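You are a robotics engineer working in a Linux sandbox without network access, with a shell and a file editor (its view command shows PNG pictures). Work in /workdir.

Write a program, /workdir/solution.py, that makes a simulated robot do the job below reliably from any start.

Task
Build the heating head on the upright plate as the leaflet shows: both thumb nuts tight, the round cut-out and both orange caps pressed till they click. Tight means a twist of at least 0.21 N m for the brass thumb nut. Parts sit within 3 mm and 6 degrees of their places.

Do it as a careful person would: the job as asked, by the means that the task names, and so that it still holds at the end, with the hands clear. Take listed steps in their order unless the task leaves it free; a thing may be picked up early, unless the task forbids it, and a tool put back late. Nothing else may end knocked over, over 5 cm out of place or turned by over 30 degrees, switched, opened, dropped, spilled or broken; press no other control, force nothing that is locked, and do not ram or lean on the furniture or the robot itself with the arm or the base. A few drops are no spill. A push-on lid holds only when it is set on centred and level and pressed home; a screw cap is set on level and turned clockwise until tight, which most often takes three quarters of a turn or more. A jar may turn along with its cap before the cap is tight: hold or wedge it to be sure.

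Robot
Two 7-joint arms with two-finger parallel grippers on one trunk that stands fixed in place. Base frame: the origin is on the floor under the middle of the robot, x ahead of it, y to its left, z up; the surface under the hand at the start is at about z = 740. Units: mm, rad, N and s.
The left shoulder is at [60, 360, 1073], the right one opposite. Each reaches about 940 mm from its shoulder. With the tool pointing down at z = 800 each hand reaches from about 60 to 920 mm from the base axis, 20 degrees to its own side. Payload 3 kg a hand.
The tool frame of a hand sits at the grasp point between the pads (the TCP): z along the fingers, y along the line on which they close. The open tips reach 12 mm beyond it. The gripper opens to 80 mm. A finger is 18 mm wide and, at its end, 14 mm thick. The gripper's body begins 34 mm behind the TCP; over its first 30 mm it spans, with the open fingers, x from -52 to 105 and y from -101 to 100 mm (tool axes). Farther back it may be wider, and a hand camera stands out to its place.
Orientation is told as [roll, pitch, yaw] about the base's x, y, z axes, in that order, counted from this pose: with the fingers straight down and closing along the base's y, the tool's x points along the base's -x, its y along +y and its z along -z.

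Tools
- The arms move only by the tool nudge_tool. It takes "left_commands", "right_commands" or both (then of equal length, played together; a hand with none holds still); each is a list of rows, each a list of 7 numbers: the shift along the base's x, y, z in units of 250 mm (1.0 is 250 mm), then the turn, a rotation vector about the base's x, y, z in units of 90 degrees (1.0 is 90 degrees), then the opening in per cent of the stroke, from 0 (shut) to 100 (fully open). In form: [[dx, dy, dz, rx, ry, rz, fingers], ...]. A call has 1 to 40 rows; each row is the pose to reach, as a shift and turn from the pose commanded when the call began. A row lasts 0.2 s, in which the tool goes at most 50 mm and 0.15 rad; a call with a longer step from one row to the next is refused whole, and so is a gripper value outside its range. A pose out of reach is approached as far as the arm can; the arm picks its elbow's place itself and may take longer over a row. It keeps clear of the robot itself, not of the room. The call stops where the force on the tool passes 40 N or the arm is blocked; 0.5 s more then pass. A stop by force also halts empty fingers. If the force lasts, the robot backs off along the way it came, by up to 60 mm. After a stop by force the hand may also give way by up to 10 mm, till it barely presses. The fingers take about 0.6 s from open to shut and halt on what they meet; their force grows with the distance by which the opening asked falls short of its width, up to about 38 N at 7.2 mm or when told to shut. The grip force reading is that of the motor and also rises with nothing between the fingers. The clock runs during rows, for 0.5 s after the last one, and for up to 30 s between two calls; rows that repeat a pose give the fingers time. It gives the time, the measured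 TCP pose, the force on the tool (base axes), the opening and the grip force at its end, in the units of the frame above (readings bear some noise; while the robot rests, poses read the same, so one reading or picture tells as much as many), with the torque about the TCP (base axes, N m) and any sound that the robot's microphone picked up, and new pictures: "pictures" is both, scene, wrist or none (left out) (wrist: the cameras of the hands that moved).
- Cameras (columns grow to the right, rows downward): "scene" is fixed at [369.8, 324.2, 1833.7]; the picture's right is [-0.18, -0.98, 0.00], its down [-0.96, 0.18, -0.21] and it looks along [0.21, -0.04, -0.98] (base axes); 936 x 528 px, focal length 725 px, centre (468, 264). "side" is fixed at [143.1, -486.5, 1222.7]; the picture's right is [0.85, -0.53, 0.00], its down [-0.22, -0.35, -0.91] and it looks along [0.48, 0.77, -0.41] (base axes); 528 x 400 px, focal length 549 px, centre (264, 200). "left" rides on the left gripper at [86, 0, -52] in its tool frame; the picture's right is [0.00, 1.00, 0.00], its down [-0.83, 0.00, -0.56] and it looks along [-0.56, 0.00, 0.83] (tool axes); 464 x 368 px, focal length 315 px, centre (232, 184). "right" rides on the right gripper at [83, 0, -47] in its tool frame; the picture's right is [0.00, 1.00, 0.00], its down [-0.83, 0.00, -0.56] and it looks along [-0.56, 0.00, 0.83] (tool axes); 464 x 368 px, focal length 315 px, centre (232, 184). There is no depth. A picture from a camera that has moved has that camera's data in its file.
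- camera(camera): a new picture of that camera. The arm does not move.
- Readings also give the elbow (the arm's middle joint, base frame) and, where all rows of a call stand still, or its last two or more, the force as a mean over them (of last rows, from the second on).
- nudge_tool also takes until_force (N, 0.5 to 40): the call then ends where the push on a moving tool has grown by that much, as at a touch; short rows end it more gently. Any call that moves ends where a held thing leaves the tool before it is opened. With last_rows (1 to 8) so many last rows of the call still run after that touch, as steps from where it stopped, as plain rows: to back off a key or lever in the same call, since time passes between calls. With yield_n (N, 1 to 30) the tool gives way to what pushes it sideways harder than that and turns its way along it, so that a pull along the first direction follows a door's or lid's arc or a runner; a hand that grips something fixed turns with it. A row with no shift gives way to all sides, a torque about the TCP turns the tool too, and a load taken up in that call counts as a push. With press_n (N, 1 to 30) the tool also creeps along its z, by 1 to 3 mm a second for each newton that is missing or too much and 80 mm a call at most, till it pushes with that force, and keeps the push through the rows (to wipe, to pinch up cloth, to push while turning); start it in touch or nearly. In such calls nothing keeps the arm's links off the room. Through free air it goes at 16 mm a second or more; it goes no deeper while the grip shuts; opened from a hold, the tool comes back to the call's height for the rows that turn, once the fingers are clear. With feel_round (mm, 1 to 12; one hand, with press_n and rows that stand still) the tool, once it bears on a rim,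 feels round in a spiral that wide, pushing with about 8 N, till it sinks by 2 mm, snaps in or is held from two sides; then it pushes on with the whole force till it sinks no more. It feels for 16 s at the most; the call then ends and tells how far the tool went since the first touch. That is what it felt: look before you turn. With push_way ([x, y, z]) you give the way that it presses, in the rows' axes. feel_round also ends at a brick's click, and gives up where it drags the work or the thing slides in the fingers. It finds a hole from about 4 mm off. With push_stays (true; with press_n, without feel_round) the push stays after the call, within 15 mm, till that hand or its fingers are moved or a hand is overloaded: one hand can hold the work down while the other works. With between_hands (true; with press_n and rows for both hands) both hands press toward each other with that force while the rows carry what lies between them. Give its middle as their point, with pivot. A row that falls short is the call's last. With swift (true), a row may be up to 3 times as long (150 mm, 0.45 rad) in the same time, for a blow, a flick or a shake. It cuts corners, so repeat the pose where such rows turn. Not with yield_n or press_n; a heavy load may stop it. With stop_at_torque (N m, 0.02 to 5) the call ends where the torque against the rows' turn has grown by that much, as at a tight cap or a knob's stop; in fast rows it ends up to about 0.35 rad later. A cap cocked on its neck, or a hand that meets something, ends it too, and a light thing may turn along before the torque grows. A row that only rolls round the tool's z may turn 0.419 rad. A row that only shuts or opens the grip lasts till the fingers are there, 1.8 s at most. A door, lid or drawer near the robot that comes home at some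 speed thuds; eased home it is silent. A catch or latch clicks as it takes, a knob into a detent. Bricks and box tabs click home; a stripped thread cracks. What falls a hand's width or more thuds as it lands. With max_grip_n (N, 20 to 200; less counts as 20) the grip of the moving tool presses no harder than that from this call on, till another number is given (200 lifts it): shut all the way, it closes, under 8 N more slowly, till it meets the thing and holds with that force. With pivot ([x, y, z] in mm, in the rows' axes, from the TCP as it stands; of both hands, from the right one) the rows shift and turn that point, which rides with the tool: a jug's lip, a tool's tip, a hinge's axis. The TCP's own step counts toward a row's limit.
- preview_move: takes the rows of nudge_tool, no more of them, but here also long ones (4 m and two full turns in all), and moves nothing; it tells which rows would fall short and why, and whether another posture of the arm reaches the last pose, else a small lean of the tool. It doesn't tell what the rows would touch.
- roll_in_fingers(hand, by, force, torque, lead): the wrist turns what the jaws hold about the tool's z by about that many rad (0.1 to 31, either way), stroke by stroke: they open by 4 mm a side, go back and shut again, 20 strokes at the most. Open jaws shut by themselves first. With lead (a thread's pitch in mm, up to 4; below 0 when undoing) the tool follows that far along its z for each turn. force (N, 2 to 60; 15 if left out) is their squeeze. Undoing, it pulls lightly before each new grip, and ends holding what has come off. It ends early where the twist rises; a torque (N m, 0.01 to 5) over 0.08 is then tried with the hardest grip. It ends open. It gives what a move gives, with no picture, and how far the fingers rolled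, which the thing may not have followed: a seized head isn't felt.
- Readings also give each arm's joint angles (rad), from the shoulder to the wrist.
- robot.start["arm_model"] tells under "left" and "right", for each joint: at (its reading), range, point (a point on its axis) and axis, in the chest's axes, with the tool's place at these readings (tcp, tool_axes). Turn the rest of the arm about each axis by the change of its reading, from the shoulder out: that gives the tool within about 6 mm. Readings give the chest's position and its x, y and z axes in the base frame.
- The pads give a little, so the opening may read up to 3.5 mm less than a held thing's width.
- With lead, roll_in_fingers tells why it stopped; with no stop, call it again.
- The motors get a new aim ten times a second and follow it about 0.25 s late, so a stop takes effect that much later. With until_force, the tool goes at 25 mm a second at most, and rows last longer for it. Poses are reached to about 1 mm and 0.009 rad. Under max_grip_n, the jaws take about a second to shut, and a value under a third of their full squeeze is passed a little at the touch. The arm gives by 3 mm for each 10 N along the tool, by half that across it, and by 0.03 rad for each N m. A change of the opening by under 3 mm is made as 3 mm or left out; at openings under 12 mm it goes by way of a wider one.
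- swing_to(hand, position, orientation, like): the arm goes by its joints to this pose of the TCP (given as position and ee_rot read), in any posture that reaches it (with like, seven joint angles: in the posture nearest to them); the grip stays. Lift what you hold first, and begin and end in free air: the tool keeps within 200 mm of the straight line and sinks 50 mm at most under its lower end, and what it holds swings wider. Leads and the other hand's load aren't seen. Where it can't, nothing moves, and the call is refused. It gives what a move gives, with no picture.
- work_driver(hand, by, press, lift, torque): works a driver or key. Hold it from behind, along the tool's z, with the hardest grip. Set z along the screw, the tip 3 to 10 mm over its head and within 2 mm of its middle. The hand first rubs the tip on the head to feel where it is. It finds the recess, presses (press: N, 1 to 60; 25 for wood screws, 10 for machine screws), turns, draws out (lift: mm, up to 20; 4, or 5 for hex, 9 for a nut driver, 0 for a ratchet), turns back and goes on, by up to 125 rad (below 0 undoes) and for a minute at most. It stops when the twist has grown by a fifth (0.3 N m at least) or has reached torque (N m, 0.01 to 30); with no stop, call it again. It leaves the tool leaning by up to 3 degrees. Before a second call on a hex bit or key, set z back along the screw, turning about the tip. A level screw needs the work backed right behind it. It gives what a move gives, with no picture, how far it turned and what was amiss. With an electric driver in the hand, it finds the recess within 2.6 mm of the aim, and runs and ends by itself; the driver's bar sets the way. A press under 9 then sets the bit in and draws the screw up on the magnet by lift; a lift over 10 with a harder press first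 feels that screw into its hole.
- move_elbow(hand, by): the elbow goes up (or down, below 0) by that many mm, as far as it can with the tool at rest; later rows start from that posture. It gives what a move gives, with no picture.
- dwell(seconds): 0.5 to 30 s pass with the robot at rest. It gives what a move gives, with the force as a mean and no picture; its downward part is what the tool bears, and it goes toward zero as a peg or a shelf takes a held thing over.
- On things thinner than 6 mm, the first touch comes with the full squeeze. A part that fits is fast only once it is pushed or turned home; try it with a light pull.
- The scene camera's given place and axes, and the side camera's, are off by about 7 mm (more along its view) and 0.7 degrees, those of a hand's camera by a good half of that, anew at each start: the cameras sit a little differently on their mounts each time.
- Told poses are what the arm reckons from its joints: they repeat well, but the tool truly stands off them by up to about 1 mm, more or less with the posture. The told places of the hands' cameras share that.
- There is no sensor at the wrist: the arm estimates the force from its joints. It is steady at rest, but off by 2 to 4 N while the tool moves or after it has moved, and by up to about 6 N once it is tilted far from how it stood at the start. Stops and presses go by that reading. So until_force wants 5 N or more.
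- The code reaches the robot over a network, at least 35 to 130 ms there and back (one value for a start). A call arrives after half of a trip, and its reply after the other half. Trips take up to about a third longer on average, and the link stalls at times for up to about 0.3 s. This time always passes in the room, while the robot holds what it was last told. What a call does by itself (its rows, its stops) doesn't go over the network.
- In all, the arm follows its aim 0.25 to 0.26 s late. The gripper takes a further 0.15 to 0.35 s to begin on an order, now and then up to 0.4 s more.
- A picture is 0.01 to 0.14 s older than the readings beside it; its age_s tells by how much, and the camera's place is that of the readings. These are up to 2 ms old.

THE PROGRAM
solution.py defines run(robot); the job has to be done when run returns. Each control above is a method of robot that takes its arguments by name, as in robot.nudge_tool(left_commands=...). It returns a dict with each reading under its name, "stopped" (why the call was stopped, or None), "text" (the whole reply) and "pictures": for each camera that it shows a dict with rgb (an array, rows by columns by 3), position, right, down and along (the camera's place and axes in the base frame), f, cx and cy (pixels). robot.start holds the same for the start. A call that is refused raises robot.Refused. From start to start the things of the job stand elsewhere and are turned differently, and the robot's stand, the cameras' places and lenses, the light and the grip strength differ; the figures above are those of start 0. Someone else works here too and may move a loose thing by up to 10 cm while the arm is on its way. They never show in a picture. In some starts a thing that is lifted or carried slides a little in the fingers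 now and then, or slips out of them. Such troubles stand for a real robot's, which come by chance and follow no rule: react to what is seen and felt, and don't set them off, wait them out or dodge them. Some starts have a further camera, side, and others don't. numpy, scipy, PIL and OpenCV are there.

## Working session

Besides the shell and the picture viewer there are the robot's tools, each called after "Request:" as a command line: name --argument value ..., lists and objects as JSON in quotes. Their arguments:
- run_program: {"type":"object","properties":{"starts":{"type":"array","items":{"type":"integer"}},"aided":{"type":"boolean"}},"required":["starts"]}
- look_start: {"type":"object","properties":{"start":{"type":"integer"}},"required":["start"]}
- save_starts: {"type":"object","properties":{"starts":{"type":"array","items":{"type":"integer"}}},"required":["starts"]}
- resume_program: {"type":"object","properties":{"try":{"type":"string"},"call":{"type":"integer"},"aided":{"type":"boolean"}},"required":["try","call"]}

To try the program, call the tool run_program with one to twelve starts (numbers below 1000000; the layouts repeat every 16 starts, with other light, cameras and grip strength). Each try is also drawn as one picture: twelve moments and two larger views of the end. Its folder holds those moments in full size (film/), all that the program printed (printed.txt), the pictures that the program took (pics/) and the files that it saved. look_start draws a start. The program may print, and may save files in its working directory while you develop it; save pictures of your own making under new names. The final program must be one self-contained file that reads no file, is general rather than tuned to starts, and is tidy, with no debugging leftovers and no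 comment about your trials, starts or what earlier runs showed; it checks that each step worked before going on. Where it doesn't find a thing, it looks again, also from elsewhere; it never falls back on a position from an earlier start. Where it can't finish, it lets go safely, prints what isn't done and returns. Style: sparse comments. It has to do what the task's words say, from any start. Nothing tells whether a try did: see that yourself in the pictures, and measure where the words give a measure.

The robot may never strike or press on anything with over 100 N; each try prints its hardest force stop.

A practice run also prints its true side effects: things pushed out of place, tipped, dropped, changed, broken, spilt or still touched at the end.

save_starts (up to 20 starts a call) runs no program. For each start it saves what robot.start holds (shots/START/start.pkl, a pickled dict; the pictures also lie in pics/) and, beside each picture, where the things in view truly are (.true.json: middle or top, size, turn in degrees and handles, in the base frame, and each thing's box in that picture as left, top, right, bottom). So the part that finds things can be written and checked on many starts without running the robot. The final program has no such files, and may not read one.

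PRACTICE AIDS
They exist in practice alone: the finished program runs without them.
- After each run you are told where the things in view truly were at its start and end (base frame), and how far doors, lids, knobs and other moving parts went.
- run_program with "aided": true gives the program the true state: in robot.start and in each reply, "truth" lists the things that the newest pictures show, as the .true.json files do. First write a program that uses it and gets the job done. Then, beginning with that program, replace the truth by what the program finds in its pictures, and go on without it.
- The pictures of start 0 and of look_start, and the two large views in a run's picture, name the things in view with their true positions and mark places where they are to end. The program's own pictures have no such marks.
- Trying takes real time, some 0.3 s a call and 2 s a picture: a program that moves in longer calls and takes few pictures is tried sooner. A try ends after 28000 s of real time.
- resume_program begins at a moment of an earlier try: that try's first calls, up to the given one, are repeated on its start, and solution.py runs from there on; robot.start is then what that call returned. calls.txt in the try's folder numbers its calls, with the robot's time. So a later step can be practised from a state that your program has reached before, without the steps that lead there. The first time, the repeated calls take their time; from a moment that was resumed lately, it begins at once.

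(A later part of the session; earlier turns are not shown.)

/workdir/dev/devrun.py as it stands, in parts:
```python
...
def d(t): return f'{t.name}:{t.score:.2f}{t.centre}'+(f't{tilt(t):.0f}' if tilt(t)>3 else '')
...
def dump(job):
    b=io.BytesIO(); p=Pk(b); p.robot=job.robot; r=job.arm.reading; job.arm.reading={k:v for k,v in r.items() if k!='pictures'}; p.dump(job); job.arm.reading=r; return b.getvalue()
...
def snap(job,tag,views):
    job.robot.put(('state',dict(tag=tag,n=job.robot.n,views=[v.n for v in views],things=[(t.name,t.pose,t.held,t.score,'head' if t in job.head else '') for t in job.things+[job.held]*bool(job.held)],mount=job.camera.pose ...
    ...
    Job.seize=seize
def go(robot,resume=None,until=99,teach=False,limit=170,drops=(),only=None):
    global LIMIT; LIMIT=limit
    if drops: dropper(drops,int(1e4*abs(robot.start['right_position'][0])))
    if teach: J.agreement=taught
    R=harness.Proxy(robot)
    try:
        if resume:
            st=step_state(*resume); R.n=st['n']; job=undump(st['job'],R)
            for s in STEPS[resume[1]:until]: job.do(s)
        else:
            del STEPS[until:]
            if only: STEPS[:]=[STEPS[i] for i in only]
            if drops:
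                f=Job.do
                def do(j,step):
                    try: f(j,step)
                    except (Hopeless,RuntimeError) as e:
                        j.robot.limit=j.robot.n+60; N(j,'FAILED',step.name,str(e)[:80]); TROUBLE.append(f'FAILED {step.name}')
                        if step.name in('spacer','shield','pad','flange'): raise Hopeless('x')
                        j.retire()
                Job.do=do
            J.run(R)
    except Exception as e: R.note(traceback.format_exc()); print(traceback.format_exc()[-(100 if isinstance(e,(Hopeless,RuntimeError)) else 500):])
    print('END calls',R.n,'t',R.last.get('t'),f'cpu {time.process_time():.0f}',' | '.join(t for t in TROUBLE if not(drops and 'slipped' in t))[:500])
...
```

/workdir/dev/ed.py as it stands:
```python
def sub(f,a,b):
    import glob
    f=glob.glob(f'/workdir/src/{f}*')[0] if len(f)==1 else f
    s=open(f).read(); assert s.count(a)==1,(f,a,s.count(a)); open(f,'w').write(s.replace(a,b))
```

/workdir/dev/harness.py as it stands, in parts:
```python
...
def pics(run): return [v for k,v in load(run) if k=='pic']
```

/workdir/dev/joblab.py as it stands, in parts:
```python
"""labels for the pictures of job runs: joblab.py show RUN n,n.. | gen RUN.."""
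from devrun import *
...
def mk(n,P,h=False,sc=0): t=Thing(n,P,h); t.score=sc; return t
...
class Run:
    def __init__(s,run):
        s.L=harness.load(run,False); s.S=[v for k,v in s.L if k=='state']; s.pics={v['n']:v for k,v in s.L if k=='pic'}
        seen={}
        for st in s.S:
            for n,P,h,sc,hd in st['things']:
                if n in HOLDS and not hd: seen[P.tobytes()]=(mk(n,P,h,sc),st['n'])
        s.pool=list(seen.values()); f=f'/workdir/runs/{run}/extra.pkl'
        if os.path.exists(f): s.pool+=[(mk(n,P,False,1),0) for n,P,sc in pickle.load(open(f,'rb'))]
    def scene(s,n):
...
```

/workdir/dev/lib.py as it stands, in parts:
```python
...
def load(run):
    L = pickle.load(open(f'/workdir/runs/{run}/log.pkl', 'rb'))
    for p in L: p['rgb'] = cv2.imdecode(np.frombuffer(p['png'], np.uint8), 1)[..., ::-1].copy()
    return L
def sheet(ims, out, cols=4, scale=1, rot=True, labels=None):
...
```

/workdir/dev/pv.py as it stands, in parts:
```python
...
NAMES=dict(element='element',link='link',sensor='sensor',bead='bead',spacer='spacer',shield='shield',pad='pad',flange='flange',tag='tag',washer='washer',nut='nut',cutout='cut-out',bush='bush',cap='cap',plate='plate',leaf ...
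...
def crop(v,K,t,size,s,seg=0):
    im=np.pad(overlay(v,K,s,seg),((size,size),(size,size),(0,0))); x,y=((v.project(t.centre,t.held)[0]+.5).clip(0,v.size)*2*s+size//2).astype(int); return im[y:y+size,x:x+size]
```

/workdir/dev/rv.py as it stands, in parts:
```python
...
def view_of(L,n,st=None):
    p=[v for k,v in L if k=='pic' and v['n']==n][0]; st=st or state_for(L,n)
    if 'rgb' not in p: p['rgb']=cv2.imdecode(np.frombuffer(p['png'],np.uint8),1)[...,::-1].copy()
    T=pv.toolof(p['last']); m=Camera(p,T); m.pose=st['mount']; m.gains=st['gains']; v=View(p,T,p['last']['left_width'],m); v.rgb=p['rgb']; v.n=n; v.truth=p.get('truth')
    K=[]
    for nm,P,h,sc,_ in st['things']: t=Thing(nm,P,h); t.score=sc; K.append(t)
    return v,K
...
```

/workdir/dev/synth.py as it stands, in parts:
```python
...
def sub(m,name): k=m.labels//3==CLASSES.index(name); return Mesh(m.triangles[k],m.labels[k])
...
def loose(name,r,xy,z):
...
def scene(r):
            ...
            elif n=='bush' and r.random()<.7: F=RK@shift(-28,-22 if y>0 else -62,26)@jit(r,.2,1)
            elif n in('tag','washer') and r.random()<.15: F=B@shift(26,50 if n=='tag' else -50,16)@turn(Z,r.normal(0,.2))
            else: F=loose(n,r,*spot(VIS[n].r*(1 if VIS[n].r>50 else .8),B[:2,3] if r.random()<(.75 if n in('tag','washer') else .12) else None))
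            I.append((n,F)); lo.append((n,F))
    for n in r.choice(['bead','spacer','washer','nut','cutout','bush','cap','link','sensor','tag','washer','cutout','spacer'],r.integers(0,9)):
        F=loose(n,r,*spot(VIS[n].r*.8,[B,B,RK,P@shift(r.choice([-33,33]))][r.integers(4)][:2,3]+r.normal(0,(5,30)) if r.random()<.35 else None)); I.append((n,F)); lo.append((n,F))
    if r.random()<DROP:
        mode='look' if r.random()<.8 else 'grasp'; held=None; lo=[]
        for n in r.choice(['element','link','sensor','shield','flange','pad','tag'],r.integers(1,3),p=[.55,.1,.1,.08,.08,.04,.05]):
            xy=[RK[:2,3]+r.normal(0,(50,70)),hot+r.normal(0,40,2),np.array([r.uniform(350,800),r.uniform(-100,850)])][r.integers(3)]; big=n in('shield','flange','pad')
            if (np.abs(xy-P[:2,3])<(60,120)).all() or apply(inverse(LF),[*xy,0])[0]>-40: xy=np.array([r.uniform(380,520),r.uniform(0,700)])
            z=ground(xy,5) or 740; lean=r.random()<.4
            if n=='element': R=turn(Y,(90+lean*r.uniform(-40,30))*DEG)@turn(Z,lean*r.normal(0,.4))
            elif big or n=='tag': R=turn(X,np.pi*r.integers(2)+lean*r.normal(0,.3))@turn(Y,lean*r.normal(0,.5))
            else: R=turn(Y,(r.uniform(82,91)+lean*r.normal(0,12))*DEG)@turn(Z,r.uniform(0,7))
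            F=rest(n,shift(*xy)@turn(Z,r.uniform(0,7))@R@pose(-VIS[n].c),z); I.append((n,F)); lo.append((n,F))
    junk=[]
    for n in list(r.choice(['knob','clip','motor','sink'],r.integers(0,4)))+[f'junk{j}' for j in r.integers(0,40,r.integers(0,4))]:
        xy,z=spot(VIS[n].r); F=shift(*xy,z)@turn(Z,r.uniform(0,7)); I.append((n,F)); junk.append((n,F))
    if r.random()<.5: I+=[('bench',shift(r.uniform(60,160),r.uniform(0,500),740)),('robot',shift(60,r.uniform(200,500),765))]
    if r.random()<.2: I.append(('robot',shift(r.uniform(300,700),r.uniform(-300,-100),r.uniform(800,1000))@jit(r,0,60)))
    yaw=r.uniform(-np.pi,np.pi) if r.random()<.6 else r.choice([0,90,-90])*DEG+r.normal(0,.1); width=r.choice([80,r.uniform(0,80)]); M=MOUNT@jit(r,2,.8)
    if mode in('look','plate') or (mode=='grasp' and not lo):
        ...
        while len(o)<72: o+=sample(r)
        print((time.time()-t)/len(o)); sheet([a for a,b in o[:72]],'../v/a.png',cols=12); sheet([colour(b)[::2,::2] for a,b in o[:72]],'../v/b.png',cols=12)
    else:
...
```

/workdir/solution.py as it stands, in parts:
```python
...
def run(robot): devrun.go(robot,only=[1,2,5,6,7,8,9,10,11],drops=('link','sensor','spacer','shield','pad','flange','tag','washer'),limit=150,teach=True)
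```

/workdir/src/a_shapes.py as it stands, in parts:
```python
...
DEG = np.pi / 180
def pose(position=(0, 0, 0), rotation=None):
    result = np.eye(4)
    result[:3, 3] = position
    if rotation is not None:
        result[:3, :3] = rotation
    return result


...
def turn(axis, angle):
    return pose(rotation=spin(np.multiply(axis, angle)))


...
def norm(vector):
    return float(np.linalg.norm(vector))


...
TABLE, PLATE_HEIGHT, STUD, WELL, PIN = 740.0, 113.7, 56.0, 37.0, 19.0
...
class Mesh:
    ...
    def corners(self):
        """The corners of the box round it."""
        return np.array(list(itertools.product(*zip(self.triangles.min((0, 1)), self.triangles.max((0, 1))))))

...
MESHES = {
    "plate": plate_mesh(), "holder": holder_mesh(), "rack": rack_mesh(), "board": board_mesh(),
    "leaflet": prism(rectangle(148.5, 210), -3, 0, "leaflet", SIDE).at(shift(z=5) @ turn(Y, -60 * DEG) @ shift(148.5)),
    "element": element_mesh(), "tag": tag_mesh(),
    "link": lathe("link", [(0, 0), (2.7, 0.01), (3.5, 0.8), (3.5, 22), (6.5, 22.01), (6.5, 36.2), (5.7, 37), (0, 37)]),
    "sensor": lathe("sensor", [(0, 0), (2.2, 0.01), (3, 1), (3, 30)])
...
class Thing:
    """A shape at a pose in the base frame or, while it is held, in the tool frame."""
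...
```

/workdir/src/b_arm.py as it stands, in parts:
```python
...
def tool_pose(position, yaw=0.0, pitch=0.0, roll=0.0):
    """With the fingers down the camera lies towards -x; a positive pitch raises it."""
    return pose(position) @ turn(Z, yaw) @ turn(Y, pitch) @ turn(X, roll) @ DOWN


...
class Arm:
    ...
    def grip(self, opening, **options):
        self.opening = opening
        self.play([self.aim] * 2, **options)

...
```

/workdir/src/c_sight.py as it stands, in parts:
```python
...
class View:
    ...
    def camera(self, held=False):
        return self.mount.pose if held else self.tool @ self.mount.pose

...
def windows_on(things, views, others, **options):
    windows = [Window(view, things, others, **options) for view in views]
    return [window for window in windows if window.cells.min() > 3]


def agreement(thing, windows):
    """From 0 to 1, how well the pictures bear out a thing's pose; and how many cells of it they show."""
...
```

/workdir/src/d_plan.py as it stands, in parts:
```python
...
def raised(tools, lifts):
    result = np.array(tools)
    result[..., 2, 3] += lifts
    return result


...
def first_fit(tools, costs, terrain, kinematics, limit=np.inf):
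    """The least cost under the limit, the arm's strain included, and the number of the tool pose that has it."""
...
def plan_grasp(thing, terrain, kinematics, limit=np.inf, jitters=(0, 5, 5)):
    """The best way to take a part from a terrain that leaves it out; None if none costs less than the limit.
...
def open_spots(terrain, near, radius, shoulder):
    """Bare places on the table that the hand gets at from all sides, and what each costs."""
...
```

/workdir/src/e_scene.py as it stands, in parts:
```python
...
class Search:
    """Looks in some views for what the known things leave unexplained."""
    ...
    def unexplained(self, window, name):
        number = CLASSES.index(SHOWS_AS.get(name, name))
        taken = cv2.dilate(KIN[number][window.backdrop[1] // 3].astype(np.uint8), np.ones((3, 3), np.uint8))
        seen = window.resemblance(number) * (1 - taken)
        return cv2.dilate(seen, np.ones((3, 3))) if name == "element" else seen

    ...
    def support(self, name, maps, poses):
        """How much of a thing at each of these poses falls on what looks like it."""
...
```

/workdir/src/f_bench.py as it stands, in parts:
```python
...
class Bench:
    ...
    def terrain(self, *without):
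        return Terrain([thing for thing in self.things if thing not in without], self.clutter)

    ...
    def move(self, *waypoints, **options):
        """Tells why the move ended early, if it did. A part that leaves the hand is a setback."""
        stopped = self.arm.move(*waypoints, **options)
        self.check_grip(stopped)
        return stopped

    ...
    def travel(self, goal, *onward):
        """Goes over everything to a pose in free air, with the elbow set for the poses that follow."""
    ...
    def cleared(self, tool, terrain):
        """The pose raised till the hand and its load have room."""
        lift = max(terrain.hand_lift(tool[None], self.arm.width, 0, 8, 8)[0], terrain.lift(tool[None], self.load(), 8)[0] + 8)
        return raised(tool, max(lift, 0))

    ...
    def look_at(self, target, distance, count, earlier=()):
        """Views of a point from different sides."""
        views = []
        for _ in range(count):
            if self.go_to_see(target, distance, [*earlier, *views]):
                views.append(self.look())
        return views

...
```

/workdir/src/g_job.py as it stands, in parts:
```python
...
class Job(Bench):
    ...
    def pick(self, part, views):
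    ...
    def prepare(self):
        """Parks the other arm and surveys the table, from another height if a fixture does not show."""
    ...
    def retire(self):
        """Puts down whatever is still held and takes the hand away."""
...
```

```bash
cd /workdir/dev; python3 - <<'E'
from ed import sub
sub('synth.py',"""        for n in r.choice(['element','link','sensor','shield','flange','pad','tag'],r.integers(1,3),p=[.55,.1,.1,.08,.08,.04,.05]):""",
"""        for n in r.choice(['element','link','sensor','shield','flange','pad','tag','spacer','bead','bush','nut','washer'],r.integers(1,4),p=[.1,.07,.08,.06,.05,.02,.07,.22,.08,.12,.07,.06]):""")
sub('synth.py',"""            else: R=turn(Y,(r.uniform(82,91)""","""            elif n in('nut','washer'): R=turn(Y,r.choice([0,180,r.uniform(15,65),r.uniform(15,65)])*DEG)
            elif n=='bush' and r.random()<.3: R=turn(Y,np.pi)
            elif n in('spacer','bead'): R=turn(Y,(90+lean*r.normal(0,12))*DEG)
            else: R=turn(Y,(r.uniform(82,91)""")
sub('devrun.py',"def go(robot,","""def scatter(R):
    import pv
    j=Job(R); j.prepare(); r=np.random.default_rng(int(1e4*abs(R.start['right_position'][0]))); arm=j.arm; done=[]
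    for name in ('spacer','bush','bead','spacer','nut','sensor','tag','bush','link','bead','washer'):
        R.limit=R.n+90
        try:
            c=[t for t in j.loose if t.name==name and t not in done and t.score>.7]
            if not c: continue
            part=max(c,key=SCORE); g=plan_grasp(part,j.terrain(part),j.kinematics,8)
            if not g: done.append(part); continue
            j.pick(part,[]); spots=list(open_spots(j.terrain(),arm.position,25,j.kinematics.points[0])); spot=spots[r.integers(2)][0]
            for pitch in (r.uniform(50,62),48,40):
                tools=np.array([tool_pose((*spot,TABLE+r.uniform(55,70)),a,pitch*DEG) for a in np.arange(0,6.28,.26)]); tools=np.array([j.cleared(t,j.terrain()) for t in tools])
                _,i=first_fit(tools,np.array([gap(t,arm.aim)[1] for t in tools]),j.terrain(),j.kinematics)
                if i is not None: break
            j.travel(tools[i]); j.held=None; arm.grip(min(80,arm.width+20)); arm.move(raised(arm.aim,60),rest=4); arm.opening=40
            R.camera(camera='scene'); T=[x for x in R.truth or [] if x['name'].endswith(name)]
            c=np.array(min(T,key=lambda x:norm(np.array(x['centre'])[:2]-spot))['centre']) if T else np.r_[spot,748]
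            if norm(c[:2]-spot)>150: c=np.r_[spot,748]
            t=Thing(name,pose(c-MESHES[name].corners.mean(0))); t.score=.1; j.loose.append(t); done.append(t); N(j,'scattered',name,c,[x['tilt'] for x in T])
            V=j.look_at(c,NEAR+12,3); V+=j.look_at(c+np.r_[r.normal(0,25,2),0],r.uniform(170,280),2,V); snap(j,'scatter',V)
        except (Setback,Hopeless,RuntimeError) as e:
            R.limit=R.n+50; N(j,'FAILED',name,str(e)); j.retire()
def go(robot,""")
sub('devrun.py',"        if resume:\n","        if only=='scatter': scatter(R)\n        elif resume:\n")
E
cat harness.py | sed -n 1,50p; ./mk "only='scatter',teach=True"; nohup python3 synth.py gen 23 24 > /tmp/syn.log 2>&1 &
```

```text
"""logging proxy for dev runs"""
import time,pickle,os,numpy as np,cv2
class Proxy:
    def __init__(s,robot,echo=False):
        s._r=robot; s.limit=1e9; s.truth=None; s.start=robot.start; s.Refused=robot.Refused; s.n=0; s.echo=echo; s.f=open('calls.log','w'); s.pk=open('log.pk','wb'); s.last=robot.start; s.t0=time.time()
        s.put(('start',{k:v for k,v in robot.start.items() if k!='pictures'}))
    def put(s,x): pickle.dump(x,s.pk); s.pk.flush()
    def note(s,*a):
        line=' '.join(str(np.round(x,2).tolist()) if isinstance(x,(np.ndarray,float,np.floating)) else str(x) for x in a)
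        s.f.write('# '+line+'\n'); s.f.flush()
        if s.echo: print('#',line)
    def __getattr__(s,name):
        fn=getattr(s._r,name)
        def call(**kw):
            s.n+=1
            if s.n>s.limit: raise RuntimeError('too many calls in this step')
            try: o=fn(**kw)
            except s.Refused as e: s.note('REFUSED',name,str(e)[:300]); raise
            if name=='camera':
                for k,p in o['pictures'].items():
                    q={a:b for a,b in p.items() if a!='rgb'}; q['png']=cv2.imencode('.png',p['rgb'][...,::-1])[1].tobytes(); s.truth=p['truth']=o.get('truth'); p['n']=s.n; q.update(truth=s.truth,n=s.n,side=k,last={a:b for a,b in s.last.items() if a not in('pictures','text','arm_model')}); s.put(('pic',q))
                line=f'{s.n} camera {kw.get("camera")}'
            else:
                side='right' if 'right_commands' in kw or kw.get('hand')=='right' else 'left'; rows=kw.get(side+'_commands')
                if 'left_position' in o: s.last=o
                R=lambda k,d=1:' '.join(f'{x:.{d}f}' for x in np.atleast_1d(o.get(side+'_'+k,0)))
                opt=' '.join(f'{k}={np.round(v,2).tolist() if not isinstance(v,str) else v}' for k,v in kw.items() if not k.endswith('commands') and k not in('hand','like'))
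                d=f'{len(rows)}r d=({" ".join(f"{x*250:.1f}" for x in rows[-1][:3])}) g={rows[-1][6]*.8:.1f}' if rows else name
                extra=' | '.join(l for l in o['text'].split('\n') if l and not l.startswith(('t:','left_','right_','chest','left joints','right joints','truth','stops so')))
                line=f'{s.n} t={o.get("t",0):.0f} {side[0]} {d} {opt} -> ({R("position")}) rot({R("ee_rot",3)}) F({R("wrist_force")}) w={R("width")} tz={np.atleast_1d(o.get(side+"_wrist_torque",0))[-1]:.2f} {extra[:400]}'
                s.put(('call',dict(n=s.n,name=name,kw=kw,o={a:b for a,b in o.items() if a not in('pictures',)})))
            s.f.write(line+'\n'); s.f.flush()
            if s.echo: print(line)
            return o
        return call
def load(run,pictures=True):
    import glob
    f=open(glob.glob(f'/workdir/runs/{run}*/log.pk')[0],'rb'); out=[]
    while True:
        try: k,v=pickle.load(f)
        except Exception: return out
        if k=='pic' and pictures: v['rgb']=cv2.imdecode(np.frombuffer(v.pop('png'),np.uint8),1)[...,::-1].copy()
        out.append((k,v))
def pics(run): return [v for k,v in load(run) if k=='pic']
```

Request:
run_program --starts '[177,179,181,184,185,187,188,191]' --aided true

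```text
start 177: the program ran to its end; ended at 805 s after 405 calls; force stops 0; side effects: none; picture: runs/037_start177/film.png
truly, at the start (base frame, mm): hairpin heating element middle [682.0, 575.0, 804.0], turned -90.0 degrees; brass heat sensor middle [817.0, 524.0, 763.0], turned -62.0 degrees; red thermal link middle [671.0, 339.0, 768.0], turned -91.0 degrees; blue ceramic bead middle [661.0, 128.0, 754.0], turned 41.0 degrees; steel spacer middle [625.0, -43.0, 749.0], turned 22.0 degrees; white ceramic bush middle [624.0, 553.0, 775.0], turned -90.0 degrees; blue ceramic bead middle [530.0, 327.0, 746.0], turned 107.0 degrees; steel spacer middle [604.0, 265.0, 749.0], turned 174.0 degrees; white ceramic bush middle [624.0, 513.0, 775.0], turned -90.0 degrees; steel heat shield middle [701.0, 817.0, 746.0], turned 163.0 degrees; brown insulating pad middle [789.0, 195.0, 745.0], turned 176.0 degrees; black flange middle [829.0, 54.0, 746.0], turned -6.0 degrees; yellow earth tag middle [668.0, 160.0, 753.0], turned -88.0 degrees; steel washer middle [689.0, 85.0, 749.0], turned -79.0 degrees; brass thumb nut middle [829.0, 275.0, 747.0], turned -84.0 degrees; orange terminal cap middle [516.0, 582.0, 746.0], turned 54.0 degrees
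truly, at the end (base frame, mm): hairpin heating element middle [682.0, 575.0, 804.0], turned -90.0 degrees; brass heat sensor middle [480.0, 517.0, 747.0], turned -92.0 degrees; red thermal link middle [671.0, 339.0, 768.0], turned -91.0 degrees; blue ceramic bead middle [475.0, 163.0, 747.0], turned -3.0 degrees; steel spacer middle [495.0, -4.0, 747.0], turned 65.0 degrees; white ceramic bush middle [489.0, 432.0, 747.0], turned 91.0 degrees; blue ceramic bead middle [550.0, 387.0, 747.0], turned 74.0 degrees; steel spacer middle [568.0, 272.0, 747.0], turned -121.0 degrees; white ceramic bush middle [577.0, 417.0, 747.0], turned -111.0 degrees; steel heat shield middle [701.0, 817.0, 746.0], turned 163.0 degrees; brown insulating pad middle [789.0, 195.0, 745.0], turned 176.0 degrees; black flange middle [829.0, 54.0, 746.0], turned -6.0 degrees; yellow earth tag middle [605.0, 222.0, 747.0], turned 136.0 degrees; steel washer middle [491.0, 174.0, 741.0], turned -30.0 degrees; brass thumb nut middle [510.0, 136.0, 754.0], turned -60.0 degrees; orange terminal cap middle [516.0, 582.0, 746.0], turned 54.0 degrees
END calls 405 t 804.9 cpu 150

start 179: the program ran to its end; ended at 913 s after 444 calls; force stops 0; side effects: none; picture: runs/037_start179/film.png
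truly, at the start (base frame, mm): hairpin heating element middle [582.0, 475.0, 804.0], turned -90.0 degrees; brass heat sensor middle [458.0, 307.0, 763.0], turned 140.0 degrees; red thermal link middle [741.0, 524.0, 758.0], turned 176.0 degrees; blue ceramic bead middle [752.0, 387.0, 746.0], turned -148.0 degrees; steel spacer middle [442.0, -28.0, 749.0], turned -60.0 degrees; white ceramic bush middle [524.0, 453.0, 775.0], turned -90.0 degrees; blue ceramic bead middle [739.0, 140.0, 746.0], turned -36.0 degrees; steel spacer middle [536.0, -128.0, 749.0], turned 2.0 degrees; white ceramic bush middle [524.0, 413.0, 775.0], turned -90.0 degrees; steel heat shield middle [715.0, 301.0, 746.0], turned -77.0 degrees; brown insulating pad middle [418.0, 169.0, 745.0], turned 72.0 degrees; black flange middle [707.0, 0.0, 746.0], turned 137.0 degrees; yellow earth tag middle [562.0, 33.0, 753.0], turned -96.0 degrees; steel washer middle [586.0, -14.0, 749.0], turned -107.0 degrees; brass thumb nut middle [476.0, -139.0, 747.0], turned 2.0 degrees; orange terminal cap middle [595.0, 672.0, 746.0], turned -84.0 degrees
truly, at the end (base frame, mm): hairpin heating element middle [582.0, 475.0, 804.0], turned -90.0 degrees; brass heat sensor middle [430.0, 282.0, 747.0], turned 164.0 degrees; red thermal link middle [388.0, 597.0, 747.0], turned -108.0 degrees; blue ceramic bead middle [447.0, 739.0, 747.0], turned -81.0 degrees; steel spacer middle [425.0, -74.0, 747.0], turned 5.0 degrees; white ceramic bush middle [505.0, 656.0, 747.0], turned -128.0 degrees; blue ceramic bead middle [493.0, 62.0, 747.0], turned -68.0 degrees; steel spacer middle [394.0, -91.0, 749.0], turned 44.0 degrees; white ceramic bush middle [414.0, 661.0, 747.0], turned -19.0 degrees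; steel heat shield middle [715.0, 301.0, 746.0], turned -77.0 degrees; brown insulating pad middle [418.0, 169.0, 745.0], turned 72.0 degrees; black flange middle [766.0, -28.0, 746.0], turned 135.0 degrees; yellow earth tag middle [558.0, 655.0, 745.0], turned -89.0 degrees; steel washer middle [373.0, 446.0, 741.0], turned 39.0 degrees; brass thumb nut middle [451.0, 4.0, 747.0], turned -5.0 degrees; orange terminal cap middle [595.0, 672.0, 746.0], turned -84.0 degrees
END calls 444 t 913.0 cpu 155

start 181: the program ran to its end; ended at 773 s after 364 calls; force stops 0; side effects: none; picture: runs/037_start181/film.png
truly, at the start (base frame, mm): hairpin heating element middle [682.0, 525.0, 804.0], turned -90.0 degrees; brass heat sensor middle [515.0, 445.0, 763.0], turned 83.0 degrees; red thermal link middle [767.0, 310.0, 758.0], turned 75.0 degrees; blue ceramic bead middle [827.0, 265.0, 746.0], turned -171.0 degrees; steel spacer middle [619.0, 306.0, 749.0], turned 116.0 degrees; white ceramic bush middle [624.0, 503.0, 775.0], turned -90.0 degrees; blue ceramic bead middle [529.0, 261.0, 746.0], turned 32.0 degrees; steel spacer middle [575.0, -28.0, 749.0], turned 169.0 degrees; white ceramic bush middle [624.0, 463.0, 775.0], turned -90.0 degrees; steel heat shield middle [760.0, 563.0, 746.0], turned 99.0 degrees; brown insulating pad middle [525.0, 162.0, 745.0], turned 114.0 degrees; black flange middle [818.0, 99.0, 746.0], turned 114.0 degrees; yellow earth tag middle [654.0, 113.0, 758.0], turned -85.0 degrees; steel washer middle [665.0, 77.0, 749.0], turned -109.0 degrees; brass thumb nut middle [731.0, -45.0, 747.0], turned 37.0 degrees; orange terminal cap middle [609.0, 651.0, 746.0], turned -67.0 degrees
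truly, at the end (base frame, mm): hairpin heating element middle [682.0, 525.0, 804.0], turned -90.0 degrees; brass heat sensor middle [488.0, 450.0, 747.0], turned 73.0 degrees; red thermal link middle [489.0, 314.0, 747.0], turned 133.0 degrees; blue ceramic bead middle [515.0, 306.0, 747.0], turned 134.0 degrees; steel spacer middle [605.0, 333.0, 749.0], turned 105.0 degrees; white ceramic bush middle [537.0, 679.0, 747.0], turned 98.0 degrees; blue ceramic bead middle [429.0, 102.0, 747.0], turned 133.0 degrees; steel spacer middle [544.0, 28.0, 747.0], turned 126.0 degrees; white ceramic bush middle [499.0, 525.0, 747.0], turned 165.0 degrees; steel heat shield middle [760.0, 563.0, 746.0], turned 99.0 degrees; brown insulating pad middle [525.0, 162.0, 745.0], turned 114.0 degrees; black flange middle [818.0, 99.0, 746.0], turned 114.0 degrees; yellow earth tag middle [654.0, 113.0, 758.0], turned -85.0 degrees; steel washer middle [665.0, 77.0, 749.0], turned -109.0 degrees; brass thumb nut middle [488.0, 16.0, 747.0], turned 45.0 degrees; orange terminal cap middle [609.0, 651.0, 746.0], turned -67.0 degrees
END calls 364 t 773.2 cpu 133 187:the spacer slipped out of the fingers | 361:the fingers met something on their way to the washer

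start 184: the program ran to its end; ended at 917 s after 443 calls; force stops 0; side effects: none; picture: runs/037_start184/film.png
truly, at the start (base frame, mm): hairpin heating element middle [682.0, 625.0, 804.0], turned -90.0 degrees; brass heat sensor middle [756.0, 633.0, 763.0], turned -5.0 degrees; red thermal link middle [667.0, 813.0, 758.0], turned -1.0 degrees; blue ceramic bead middle [767.0, 544.0, 746.0], turned 69.0 degrees; steel spacer middle [699.0, -4.0, 749.0], turned 136.0 degrees; white ceramic bush middle [624.0, 603.0, 775.0], turned -90.0 degrees; blue ceramic bead middle [610.0, 290.0, 746.0], turned 75.0 degrees; steel spacer middle [613.0, 362.0, 749.0], turned -124.0 degrees; white ceramic bush middle [624.0, 563.0, 775.0], turned -90.0 degrees; steel heat shield middle [492.0, 673.0, 746.0], turned -92.0 degrees; brown insulating pad middle [530.0, 410.0, 745.0], turned 100.0 degrees; black flange middle [804.0, 413.0, 746.0], turned 91.0 degrees; yellow earth tag middle [646.0, 217.0, 760.0], turned -75.0 degrees; steel washer middle [666.0, 139.0, 749.0], turned -101.0 degrees; brass thumb nut middle [864.0, 123.0, 747.0], turned 71.0 degrees; orange terminal cap middle [787.0, 593.0, 746.0], turned 81.0 degrees
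truly, at the end (base frame, mm): hairpin heating element middle [682.0, 625.0, 804.0], turned -90.0 degrees; brass heat sensor middle [441.0, 461.0, 747.0], turned 161.0 degrees; red thermal link middle [438.0, 727.0, 747.0], turned -78.0 degrees; blue ceramic bead middle [435.0, 389.0, 747.0], turned 12.0 degrees; steel spacer middle [537.0, 80.0, 749.0], turned -85.0 degrees; white ceramic bush middle [526.0, 490.0, 749.0], turned -146.0 degrees; blue ceramic bead middle [503.0, 325.0, 747.0], turned 10.0 degrees; steel spacer middle [574.0, 302.0, 747.0], turned -46.0 degrees; white ceramic bush middle [424.0, 627.0, 747.0], turned -45.0 degrees; steel heat shield middle [492.0, 673.0, 746.0], turned -92.0 degrees; brown insulating pad middle [530.0, 410.0, 745.0], turned 100.0 degrees; black flange middle [804.0, 413.0, 746.0], turned 91.0 degrees; yellow earth tag middle [517.0, 259.0, 745.0], turned -76.0 degrees; steel washer middle [470.0, 164.0, 741.0], turned -135.0 degrees; brass thumb nut middle [555.0, 200.0, 747.0], turned 66.0 degrees; orange terminal cap middle [787.0, 593.0, 746.0], turned 81.0 degrees
END calls 443 t 916.8 cpu 160

start 185: the program ran to its end; ended at 874 s after 427 calls; force stops 0; side effects: none; picture: runs/037_start185/film.png
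truly, at the start (base frame, mm): hairpin heating element middle [582.0, 575.0, 804.0], turned -90.0 degrees; brass heat sensor middle [640.0, 601.0, 763.0], turned 21.0 degrees; red thermal link middle [450.0, 579.0, 758.0], turned 37.0 degrees; blue ceramic bead middle [543.0, 133.0, 754.0], turned 159.0 degrees; steel spacer middle [404.0, 214.0, 749.0], turned 159.0 degrees; white ceramic bush middle [524.0, 553.0, 775.0], turned -90.0 degrees; blue ceramic bead middle [449.0, 200.0, 746.0], turned 35.0 degrees; steel spacer middle [648.0, 317.0, 759.0], turned 175.0 degrees; white ceramic bush middle [524.0, 513.0, 775.0], turned -90.0 degrees; steel heat shield middle [723.0, 705.0, 746.0], turned 115.0 degrees; brown insulating pad middle [371.0, 384.0, 745.0], turned 173.0 degrees; black flange middle [693.0, 31.0, 746.0], turned -161.0 degrees; yellow earth tag middle [550.0, 174.0, 761.0], turned -84.0 degrees; steel washer middle [583.0, 104.0, 749.0], turned -107.0 degrees; brass thumb nut middle [474.0, 308.0, 747.0], turned 74.0 degrees; orange terminal cap middle [379.0, 510.0, 746.0], turned -12.0 degrees
truly, at the end (base frame, mm): hairpin heating element middle [582.0, 575.0, 804.0], turned -90.0 degrees; brass heat sensor middle [386.0, 782.0, 747.0], turned 72.0 degrees; red thermal link middle [402.0, 571.0, 747.0], turned -16.0 degrees; blue ceramic bead middle [471.0, -14.0, 747.0], turned -138.0 degrees; steel spacer middle [456.0, 162.0, 749.0], turned -102.0 degrees; blue ceramic bead middle [483.0, 131.0, 746.0], turned -153.0 degrees; steel spacer middle [444.0, 186.0, 747.0], turned -46.0 degrees; white ceramic bush middle [534.0, 258.0, 749.0], turned -67.0 degrees; steel heat shield middle [723.0, 705.0, 746.0], turned 115.0 degrees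; brown insulating pad middle [371.0, 384.0, 745.0], turned 173.0 degrees; black flange middle [693.0, 31.0, 746.0], turned -161.0 degrees; yellow earth tag middle [441.0, 76.0, 745.0], turned -113.0 degrees; steel washer middle [451.0, 45.0, 741.0], turned -133.0 degrees; brass thumb nut middle [474.0, 308.0, 747.0], turned 74.0 degrees; brass thumb nut middle [434.0, 157.0, 747.0], turned 16.0 degrees; orange terminal cap middle [521.0, 454.0, 746.0], turned 11.0 degrees
END calls 427 t 874.3 cpu 152 79:the spacer slipped out of the fingers

start 187: the program ran to its end; ended at 896 s after 444 calls; force stops 0; side effects: none; picture: runs/037_start187/film.png
truly, at the start (base frame, mm): hairpin heating element middle [582.0, 625.0, 804.0], turned -90.0 degrees; brass heat sensor middle [536.0, 499.0, 763.0], turned -68.0 degrees; red thermal link middle [509.0, 826.0, 758.0], turned -103.0 degrees; blue ceramic bead middle [389.0, 237.0, 746.0], turned -171.0 degrees; steel spacer middle [727.0, 402.0, 749.0], turned 133.0 degrees; white ceramic bush middle [524.0, 603.0, 775.0], turned -90.0 degrees; blue ceramic bead middle [505.0, 316.0, 746.0], turned -171.0 degrees; steel spacer middle [689.0, 118.0, 749.0], turned 76.0 degrees; white ceramic bush middle [524.0, 563.0, 775.0], turned -90.0 degrees; steel heat shield middle [722.0, 561.0, 746.0], turned -88.0 degrees; brown insulating pad middle [432.0, 400.0, 745.0], turned 153.0 degrees; black flange middle [693.0, 269.0, 746.0], turned -114.0 degrees; yellow earth tag middle [571.0, 211.0, 753.0], turned -86.0 degrees; steel washer middle [549.0, 171.0, 749.0], turned -114.0 degrees; brass thumb nut middle [360.0, 309.0, 747.0], turned -145.0 degrees; orange terminal cap middle [466.0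, 610.0, 746.0], turned -51.0 degrees
truly, at the end (base frame, mm): hairpin heating element middle [582.0, 625.0, 804.0], turned -90.0 degrees; brass heat sensor middle [407.0, 692.0, 747.0], turned -2.0 degrees; red thermal link middle [418.0, 771.0, 747.0], turned -46.0 degrees; blue ceramic bead middle [434.0, 209.0, 746.0], turned -141.0 degrees; steel spacer middle [441.0, 283.0, 747.0], turned 139.0 degrees; white ceramic bush middle [387.0, 596.0, 749.0], turned 24.0 degrees; blue ceramic bead middle [491.0, 246.0, 747.0], turned -1.0 degrees; steel spacer middle [485.0, -35.0, 747.0], turned 78.0 degrees; white ceramic bush middle [427.0, 561.0, 747.0], turned -32.0 degrees; steel heat shield middle [722.0, 561.0, 746.0], turned -88.0 degrees; brown insulating pad middle [432.0, 400.0, 745.0], turned 153.0 degrees; black flange middle [693.0, 269.0, 746.0], turned -114.0 degrees; yellow earth tag middle [445.0, 114.0, 745.0], turned -91.0 degrees; steel washer middle [374.0, 35.0, 741.0], turned -56.0 degrees; brass thumb nut middle [387.0, 159.0, 747.0], turned -153.0 degrees; orange terminal cap middle [466.0, 610.0, 746.0], turned -51.0 degrees
END calls 444 t 896.4 cpu 159

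start 188: the program ran to its end; ended at 815 s after 382 calls; force stops 0; side effects: none; picture: runs/037_start188/film.png
truly, at the start (base frame, mm): hairpin heating element middle [632.0, 525.0, 804.0], turned -90.0 degrees; brass heat sensor middle [570.0, 191.0, 763.0], turned -58.0 degrees; red thermal link middle [373.0, 580.0, 758.0], turned 152.0 degrees; blue ceramic bead middle [573.0, 29.0, 754.0], turned -164.0 degrees; steel spacer middle [575.0, 246.0, 749.0], turned -6.0 degrees; white ceramic bush middle [574.0, 503.0, 775.0], turned -90.0 degrees; blue ceramic bead middle [620.0, 308.0, 756.0], turned 76.0 degrees; steel spacer middle [612.0, 88.0, 757.0], turned -30.0 degrees; white ceramic bush middle [574.0, 463.0, 775.0], turned -90.0 degrees; steel heat shield middle [406.0, 657.0, 746.0], turned -93.0 degrees; brown insulating pad middle [767.0, 367.0, 745.0], turned -72.0 degrees; black flange middle [782.0, 27.0, 746.0], turned 11.0 degrees; yellow earth tag middle [613.0, 125.0, 763.0], turned -90.0 degrees; steel washer middle [612.0, 39.0, 749.0], turned -85.0 degrees; brass thumb nut middle [429.0, 7.0, 747.0], turned 89.0 degrees; orange terminal cap middle [656.0, 637.0, 746.0], turned 93.0 degrees
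truly, at the end (base frame, mm): hairpin heating element middle [632.0, 525.0, 804.0], turned -90.0 degrees; brass heat sensor middle [504.0, 158.0, 747.0], turned -150.0 degrees; red thermal link middle [418.0, 484.0, 747.0], turned 135.0 degrees; blue ceramic bead middle [357.0, 17.0, 747.0], turned -74.0 degrees; steel spacer middle [540.0, 267.0, 747.0], turned 55.0 degrees; white ceramic bush middle [480.0, 547.0, 747.0], turned -131.0 degrees; blue ceramic bead middle [620.0, 308.0, 756.0], turned 76.0 degrees; steel spacer middle [612.0, 88.0, 757.0], turned -30.0 degrees; white ceramic bush middle [503.0, 481.0, 747.0], turned -64.0 degrees; steel heat shield middle [406.0, 657.0, 746.0], turned -93.0 degrees; brown insulating pad middle [767.0, 367.0, 745.0], turned -72.0 degrees; black flange middle [782.0, 27.0, 746.0], turned 11.0 degrees; yellow earth tag middle [435.0, 273.0, 745.0], turned -70.0 degrees; steel washer middle [402.0, 103.0, 741.0], turned -92.0 degrees; brass thumb nut middle [450.0, 17.0, 747.0], turned 86.0 degrees; orange terminal cap middle [656.0, 637.0, 746.0], turned 93.0 degrees
END calls 382 t 815.1 cpu 140

start 191: the program ran to its end; ended at 911 s after 459 calls; force stops 0; side effects: none; picture: runs/037_start191/film.png
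truly, at the start (base frame, mm): hairpin heating element middle [582.0, 475.0, 804.0], turned -90.0 degrees; brass heat sensor middle [496.0, 350.0, 763.0], turned -154.0 degrees; red thermal link middle [366.0, 246.0, 758.0], turned 151.0 degrees; blue ceramic bead middle [740.0, 325.0, 746.0], turned 84.0 degrees; steel spacer middle [424.0, 316.0, 749.0], turned -107.0 degrees; white ceramic bush middle [524.0, 453.0, 775.0], turned -90.0 degrees; blue ceramic bead middle [540.0, -11.0, 754.0], turned 143.0 degrees; steel spacer middle [506.0, 308.0, 749.0], turned 24.0 degrees; white ceramic bush middle [524.0, 413.0, 775.0], turned -90.0 degrees; steel heat shield middle [691.0, 484.0, 746.0], turned -179.0 degrees; brown insulating pad middle [441.0, 199.0, 745.0], turned 34.0 degrees; black flange middle [695.0, 94.0, 746.0], turned -141.0 degrees; yellow earth tag middle [568.0, 56.0, 753.0], turned -79.0 degrees; steel washer middle [591.0, -29.0, 749.0], turned -90.0 degrees; brass thumb nut middle [443.0, -17.0, 747.0], turned 88.0 degrees; orange terminal cap middle [358.0, 332.0, 746.0], turned -29.0 degrees
truly, at the end (base frame, mm): hairpin heating element middle [582.0, 475.0, 804.0], turned -90.0 degrees; brass heat sensor middle [420.0, 45.0, 747.0], turned -166.0 degrees; red thermal link middle [351.0, -85.0, 747.0], turned 74.0 degrees; blue ceramic bead middle [381.0, 81.0, 746.0], turned 83.0 degrees; steel spacer middle [385.0, 665.0, 747.0], turned -46.0 degrees; white ceramic bush middle [454.0, 761.0, 747.0], turned -67.0 degrees; blue ceramic bead middle [387.0, -7.0, 747.0], turned -162.0 degrees; steel spacer middle [461.0, 81.0, 749.0], turned 68.0 degrees; white ceramic bush middle [461.0, 672.0, 747.0], turned -4.0 degrees;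 steel heat shield middle [691.0, 484.0, 746.0], turned -179.0 degrees; brown insulating pad middle [441.0, 199.0, 745.0], turned 34.0 degrees; black flange middle [695.0, 94.0, 746.0], turned -141.0 degrees; yellow earth tag middle [420.0, 320.0, 745.0], turned -73.0 degrees; steel washer middle [483.0, 665.0, 741.0], turned -116.0 degrees; brass thumb nut middle [445.0, -53.0, 754.0], turned 84.0 degrees; orange terminal cap middle [358.0, 332.0, 746.0], turned -29.0 degrees
END calls 459 t 910.7 cpu 158
```

```bash
cd /workdir/dev; cat > lying.py <<'E'
"""lying.py RUN..: fits dropped parts with the help of the truth -> runs/RUN/extra.pkl"""
from devrun import *
import rv,pv
from lib import sheet
C=CLASSES.index
def short(x): return [k for k,v in pv.NAMES.items() if x['name'].endswith(v)][0]
TILES=[]
def fits(run):
    L=harness.load(run,False); pics={v['n']:v for k,v in L if k=='pic' and v['side']=='left'}; G={}; first={}
    for n,p in pics.items():
        for x in p.get('truth') or []:
            c=np.array(x['centre'],float); key=(short(x),*c.astype(int),x['tilt'])
            key=next((k for k in G if k[0]==key[0] and norm(c-k[1:4])<1.5 and abs(k[4]-key[4])<4),key); G.setdefault(key,[]).append(n)
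    out=[]; cache={}
    for (name,*c,tl),ns in G.items():
        c=np.array(c,float)
        if ns[0]<60 or len(ns)<3 or c[2]>790 or tl<3 and name not in LARGE+('tag',): continue
        def show(n):
            p=pics[n]; l=(c-p['position'])@np.transpose([p['right'],p['down'],p['along']]); return max(abs(l[0]/l[2])/.6,abs(l[1]/l[2])/.45)<1 and l[2]>0 and not(l[1]/l[2]>.25 and abs(l[0]/l[2])<.3),l[2]
        ns=sorted([n for n in ns if show(n)[0]],key=lambda n:show(n)[1])[:7]; V=[]
        if not ns: continue
        for n in ns:
            v,K=rv.view_of(L,n); pics[n].pop('rgb'); P=v.classes.astype(int); j=C(SHOWS_AS.get(name,name)); P[...,j]+=P[...,C('clutter')]; P[...,C('clutter')]=0
            v.classes=P.clip(0,255).astype('u1'); V.append(v)
        K=[t for t in K if t.name not in HOLDS or t.score>.6 and norm(t.centre-c)>14 and not t.held and (t.name!=name or name in STUBBY)]
        mid=MESHES[name].corners.mean(0); rolls=np.arange(0,6.28,.26) if name in LARGE+('tag',) else (0,.52) if name=='sensor' else (0,)
        cand=[Thing(name,pose(c-(0,0,.3))@turn(Z,a)@turn(Y,tl*DEG)@turn(Z,b)@pose(-mid)) for a in np.arange(0,6.28,.13 if name in LARGE else .26) for b in (rolls if tl>3 else (0,))]
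        if name in LARGE+('tag',):
            S=Search(V,K); maps=[S.unexplained(w,name) for w in S.windows]; sc=S.support(name,maps,np.array([t.pose for t in cand])); cand=[cand[i] for i in np.argsort(-sc)[:24]]
        W=windows_on(cand,V,K,detail=2)
        for t in cand: t.score=agreement(t,W[:4])[0]
        cand=sorted(cand,key=SCORE)[-3:]
        for t in cand: fit([t],W,(1,1,1,.05,.05,.2) if name in LARGE+('tag','link','sensor') else (.3,.3,.3,.01,.01,.15),(3,2,1.5,1.2)); t.score=agreement(t,W)[0]
        best=max(cand,key=SCORE); out.append((name,best.pose,best.score)); print(run[-3:],f't{tl}',len(ns),d(best),best.centre-c) if best.score<.6 or norm(best.centre-c)>2 else 0
        im=pv.crop(V[0],[best],best,130,1 if name in LARGE else 2 if name not in STUBBY else 2).copy(); cv2.putText(im,f'{run[-3:]} {best.score:.2f}',(2,12),0,.4,(255,255,0)); TILES.append(im)
    pickle.dump(out,open(f'/workdir/runs/{run}/extra.pkl','wb'))
for r in sys.argv[1:]: fits(r)
sheet(TILES,'../v/a.png',cols=14)
E
python3 - <<'E'
from ed import sub
sub('joblab.py',"s.pics={v['n']:v for k,v in s.L if k=='pic'}","s.pics={v['n']:v for k,v in s.L if k=='pic' and v['side']=='left'}")
sub('joblab.py',"mk(n,P,False,1),0)","mk(n,P,False,1.5),0)")
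E
time python3 lying.py $(ls ../runs | grep -E '^03[67]_start'); ls ../data/syn_23* | wc -l
```

```text
162 t90 6 spacer:0.51[401.3 227.  746.7]t90 [ 0.3  0.  -0.3]
164 t90 3 link:0.59[429.2 208.3 745.5]t88 [-0.8  0.3 -0.5]
164 t90 7 spacer:0.55[615.9  35.5 746.7]t90 [-0.1  0.5 -0.3]
166 t90 3 link:0.65[379.1 524.6 745.1]t90 [-0.9 -0.4 -1.9]
166 t90 4 spacer:0.55[344.5 117.  746.7]t90 [-0.5  0.  -0.3]
167 t90 4 link:0.54[675.1 627.9 745.4]t88 [ 0.1 -0.1 -1.6]
167 t90 1 washer:0.10[817.  -98.  746.7]t90 [ 0.  -0.  -0.3]
170 t90 6 link:0.39[458.7 180.2 745.6]t89 [-0.3  0.2 -1.4]
170 t90 7 spacer:0.59[526.7 364.5 746.8]t90 [-0.3 -0.5 -0.2]
173 t90 4 link:0.69[529.9 358.2 744.6]t88 [ 0.9 -0.8 -2.4]
173 t90 7 spacer:0.57[623.8 192.9 746.4]t90 [-0.2 -0.1 -0.6]
177 t90 7 bush:0.47[576.6 416.3 746.5]t90 [-0.4 -0.7 -0.5]
177 t103 7 tag:0.48[604.4 220.7 746.1]t103 [-0.6 -1.3 -0.9]
177 t90 5 bush:0.43[488.5 431.5 746.9]t90 [-0.5 -0.5 -0.1]
179 t90 7 bush:0.52[414.1 660.8 746.7]t90 [ 0.1 -0.2 -0.3]
179 t90 7 bush:0.44[505.1 655.8 746.7]t90 [ 0.1 -0.2 -0.3]
181 t90 7 bush:0.44[499.8 524.3 746.5]t90 [ 0.8 -0.7 -0.5]
181 t90 5 bush:0.42[537.7 678.7 746.7]t90 [ 0.7 -0.3 -0.3]
184 t180 7 bush:0.52[525.5 490.4 748.5]t180 [-0.5  0.4 -0.5]
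184 t90 7 bush:0.44[423.4 626.9 746.8]t90 [-0.6 -0.1 -0.2]
185 t90 7 bush:0.52[426.7 708.1 747. ]t90 [-0.3  0.1 -0. ]
185 t180 6 bush:0.49[533.6 258.4 748.8]t180 [-0.4  0.4 -0.2]
187 t90 7 bush:0.45[426.6 560.7 746.8]t90 [-0.4 -0.3 -0.2]
187 t90 5 spacer:0.60[479.9  39.5 746.7]t90 [-0.1  0.5 -0.3]
187 t90 7 sensor:0.75[405.6 691.4 745.4]t90 [-1.4 -0.6 -1.6]
187 t180 7 bush:0.37[386.5 595.7 748.9]t180 [-0.5 -0.3 -0.1]
187 t90 5 link:0.68[416.6 771.6 745.6]t90 [-1.4  0.6 -1.4]
188 t90 7 bush:0.49[480.3 546.5 746.5]t90 [ 0.3 -0.5 -0.5]
188 t90 7 bush:0.50[503.  480.9 746.7]t90 [-0.  -0.1 -0.3]
191 t90 7 bush:0.56[461.1 672.2 746.7]t90 [ 0.1  0.2 -0.3]
191 t90 7 bush:0.49[453.8 761.2 746.7]t90 [-0.2  0.2 -0.3]
24
real	1m3.432s
user	1m2.374s
sys	0m0.970s
```

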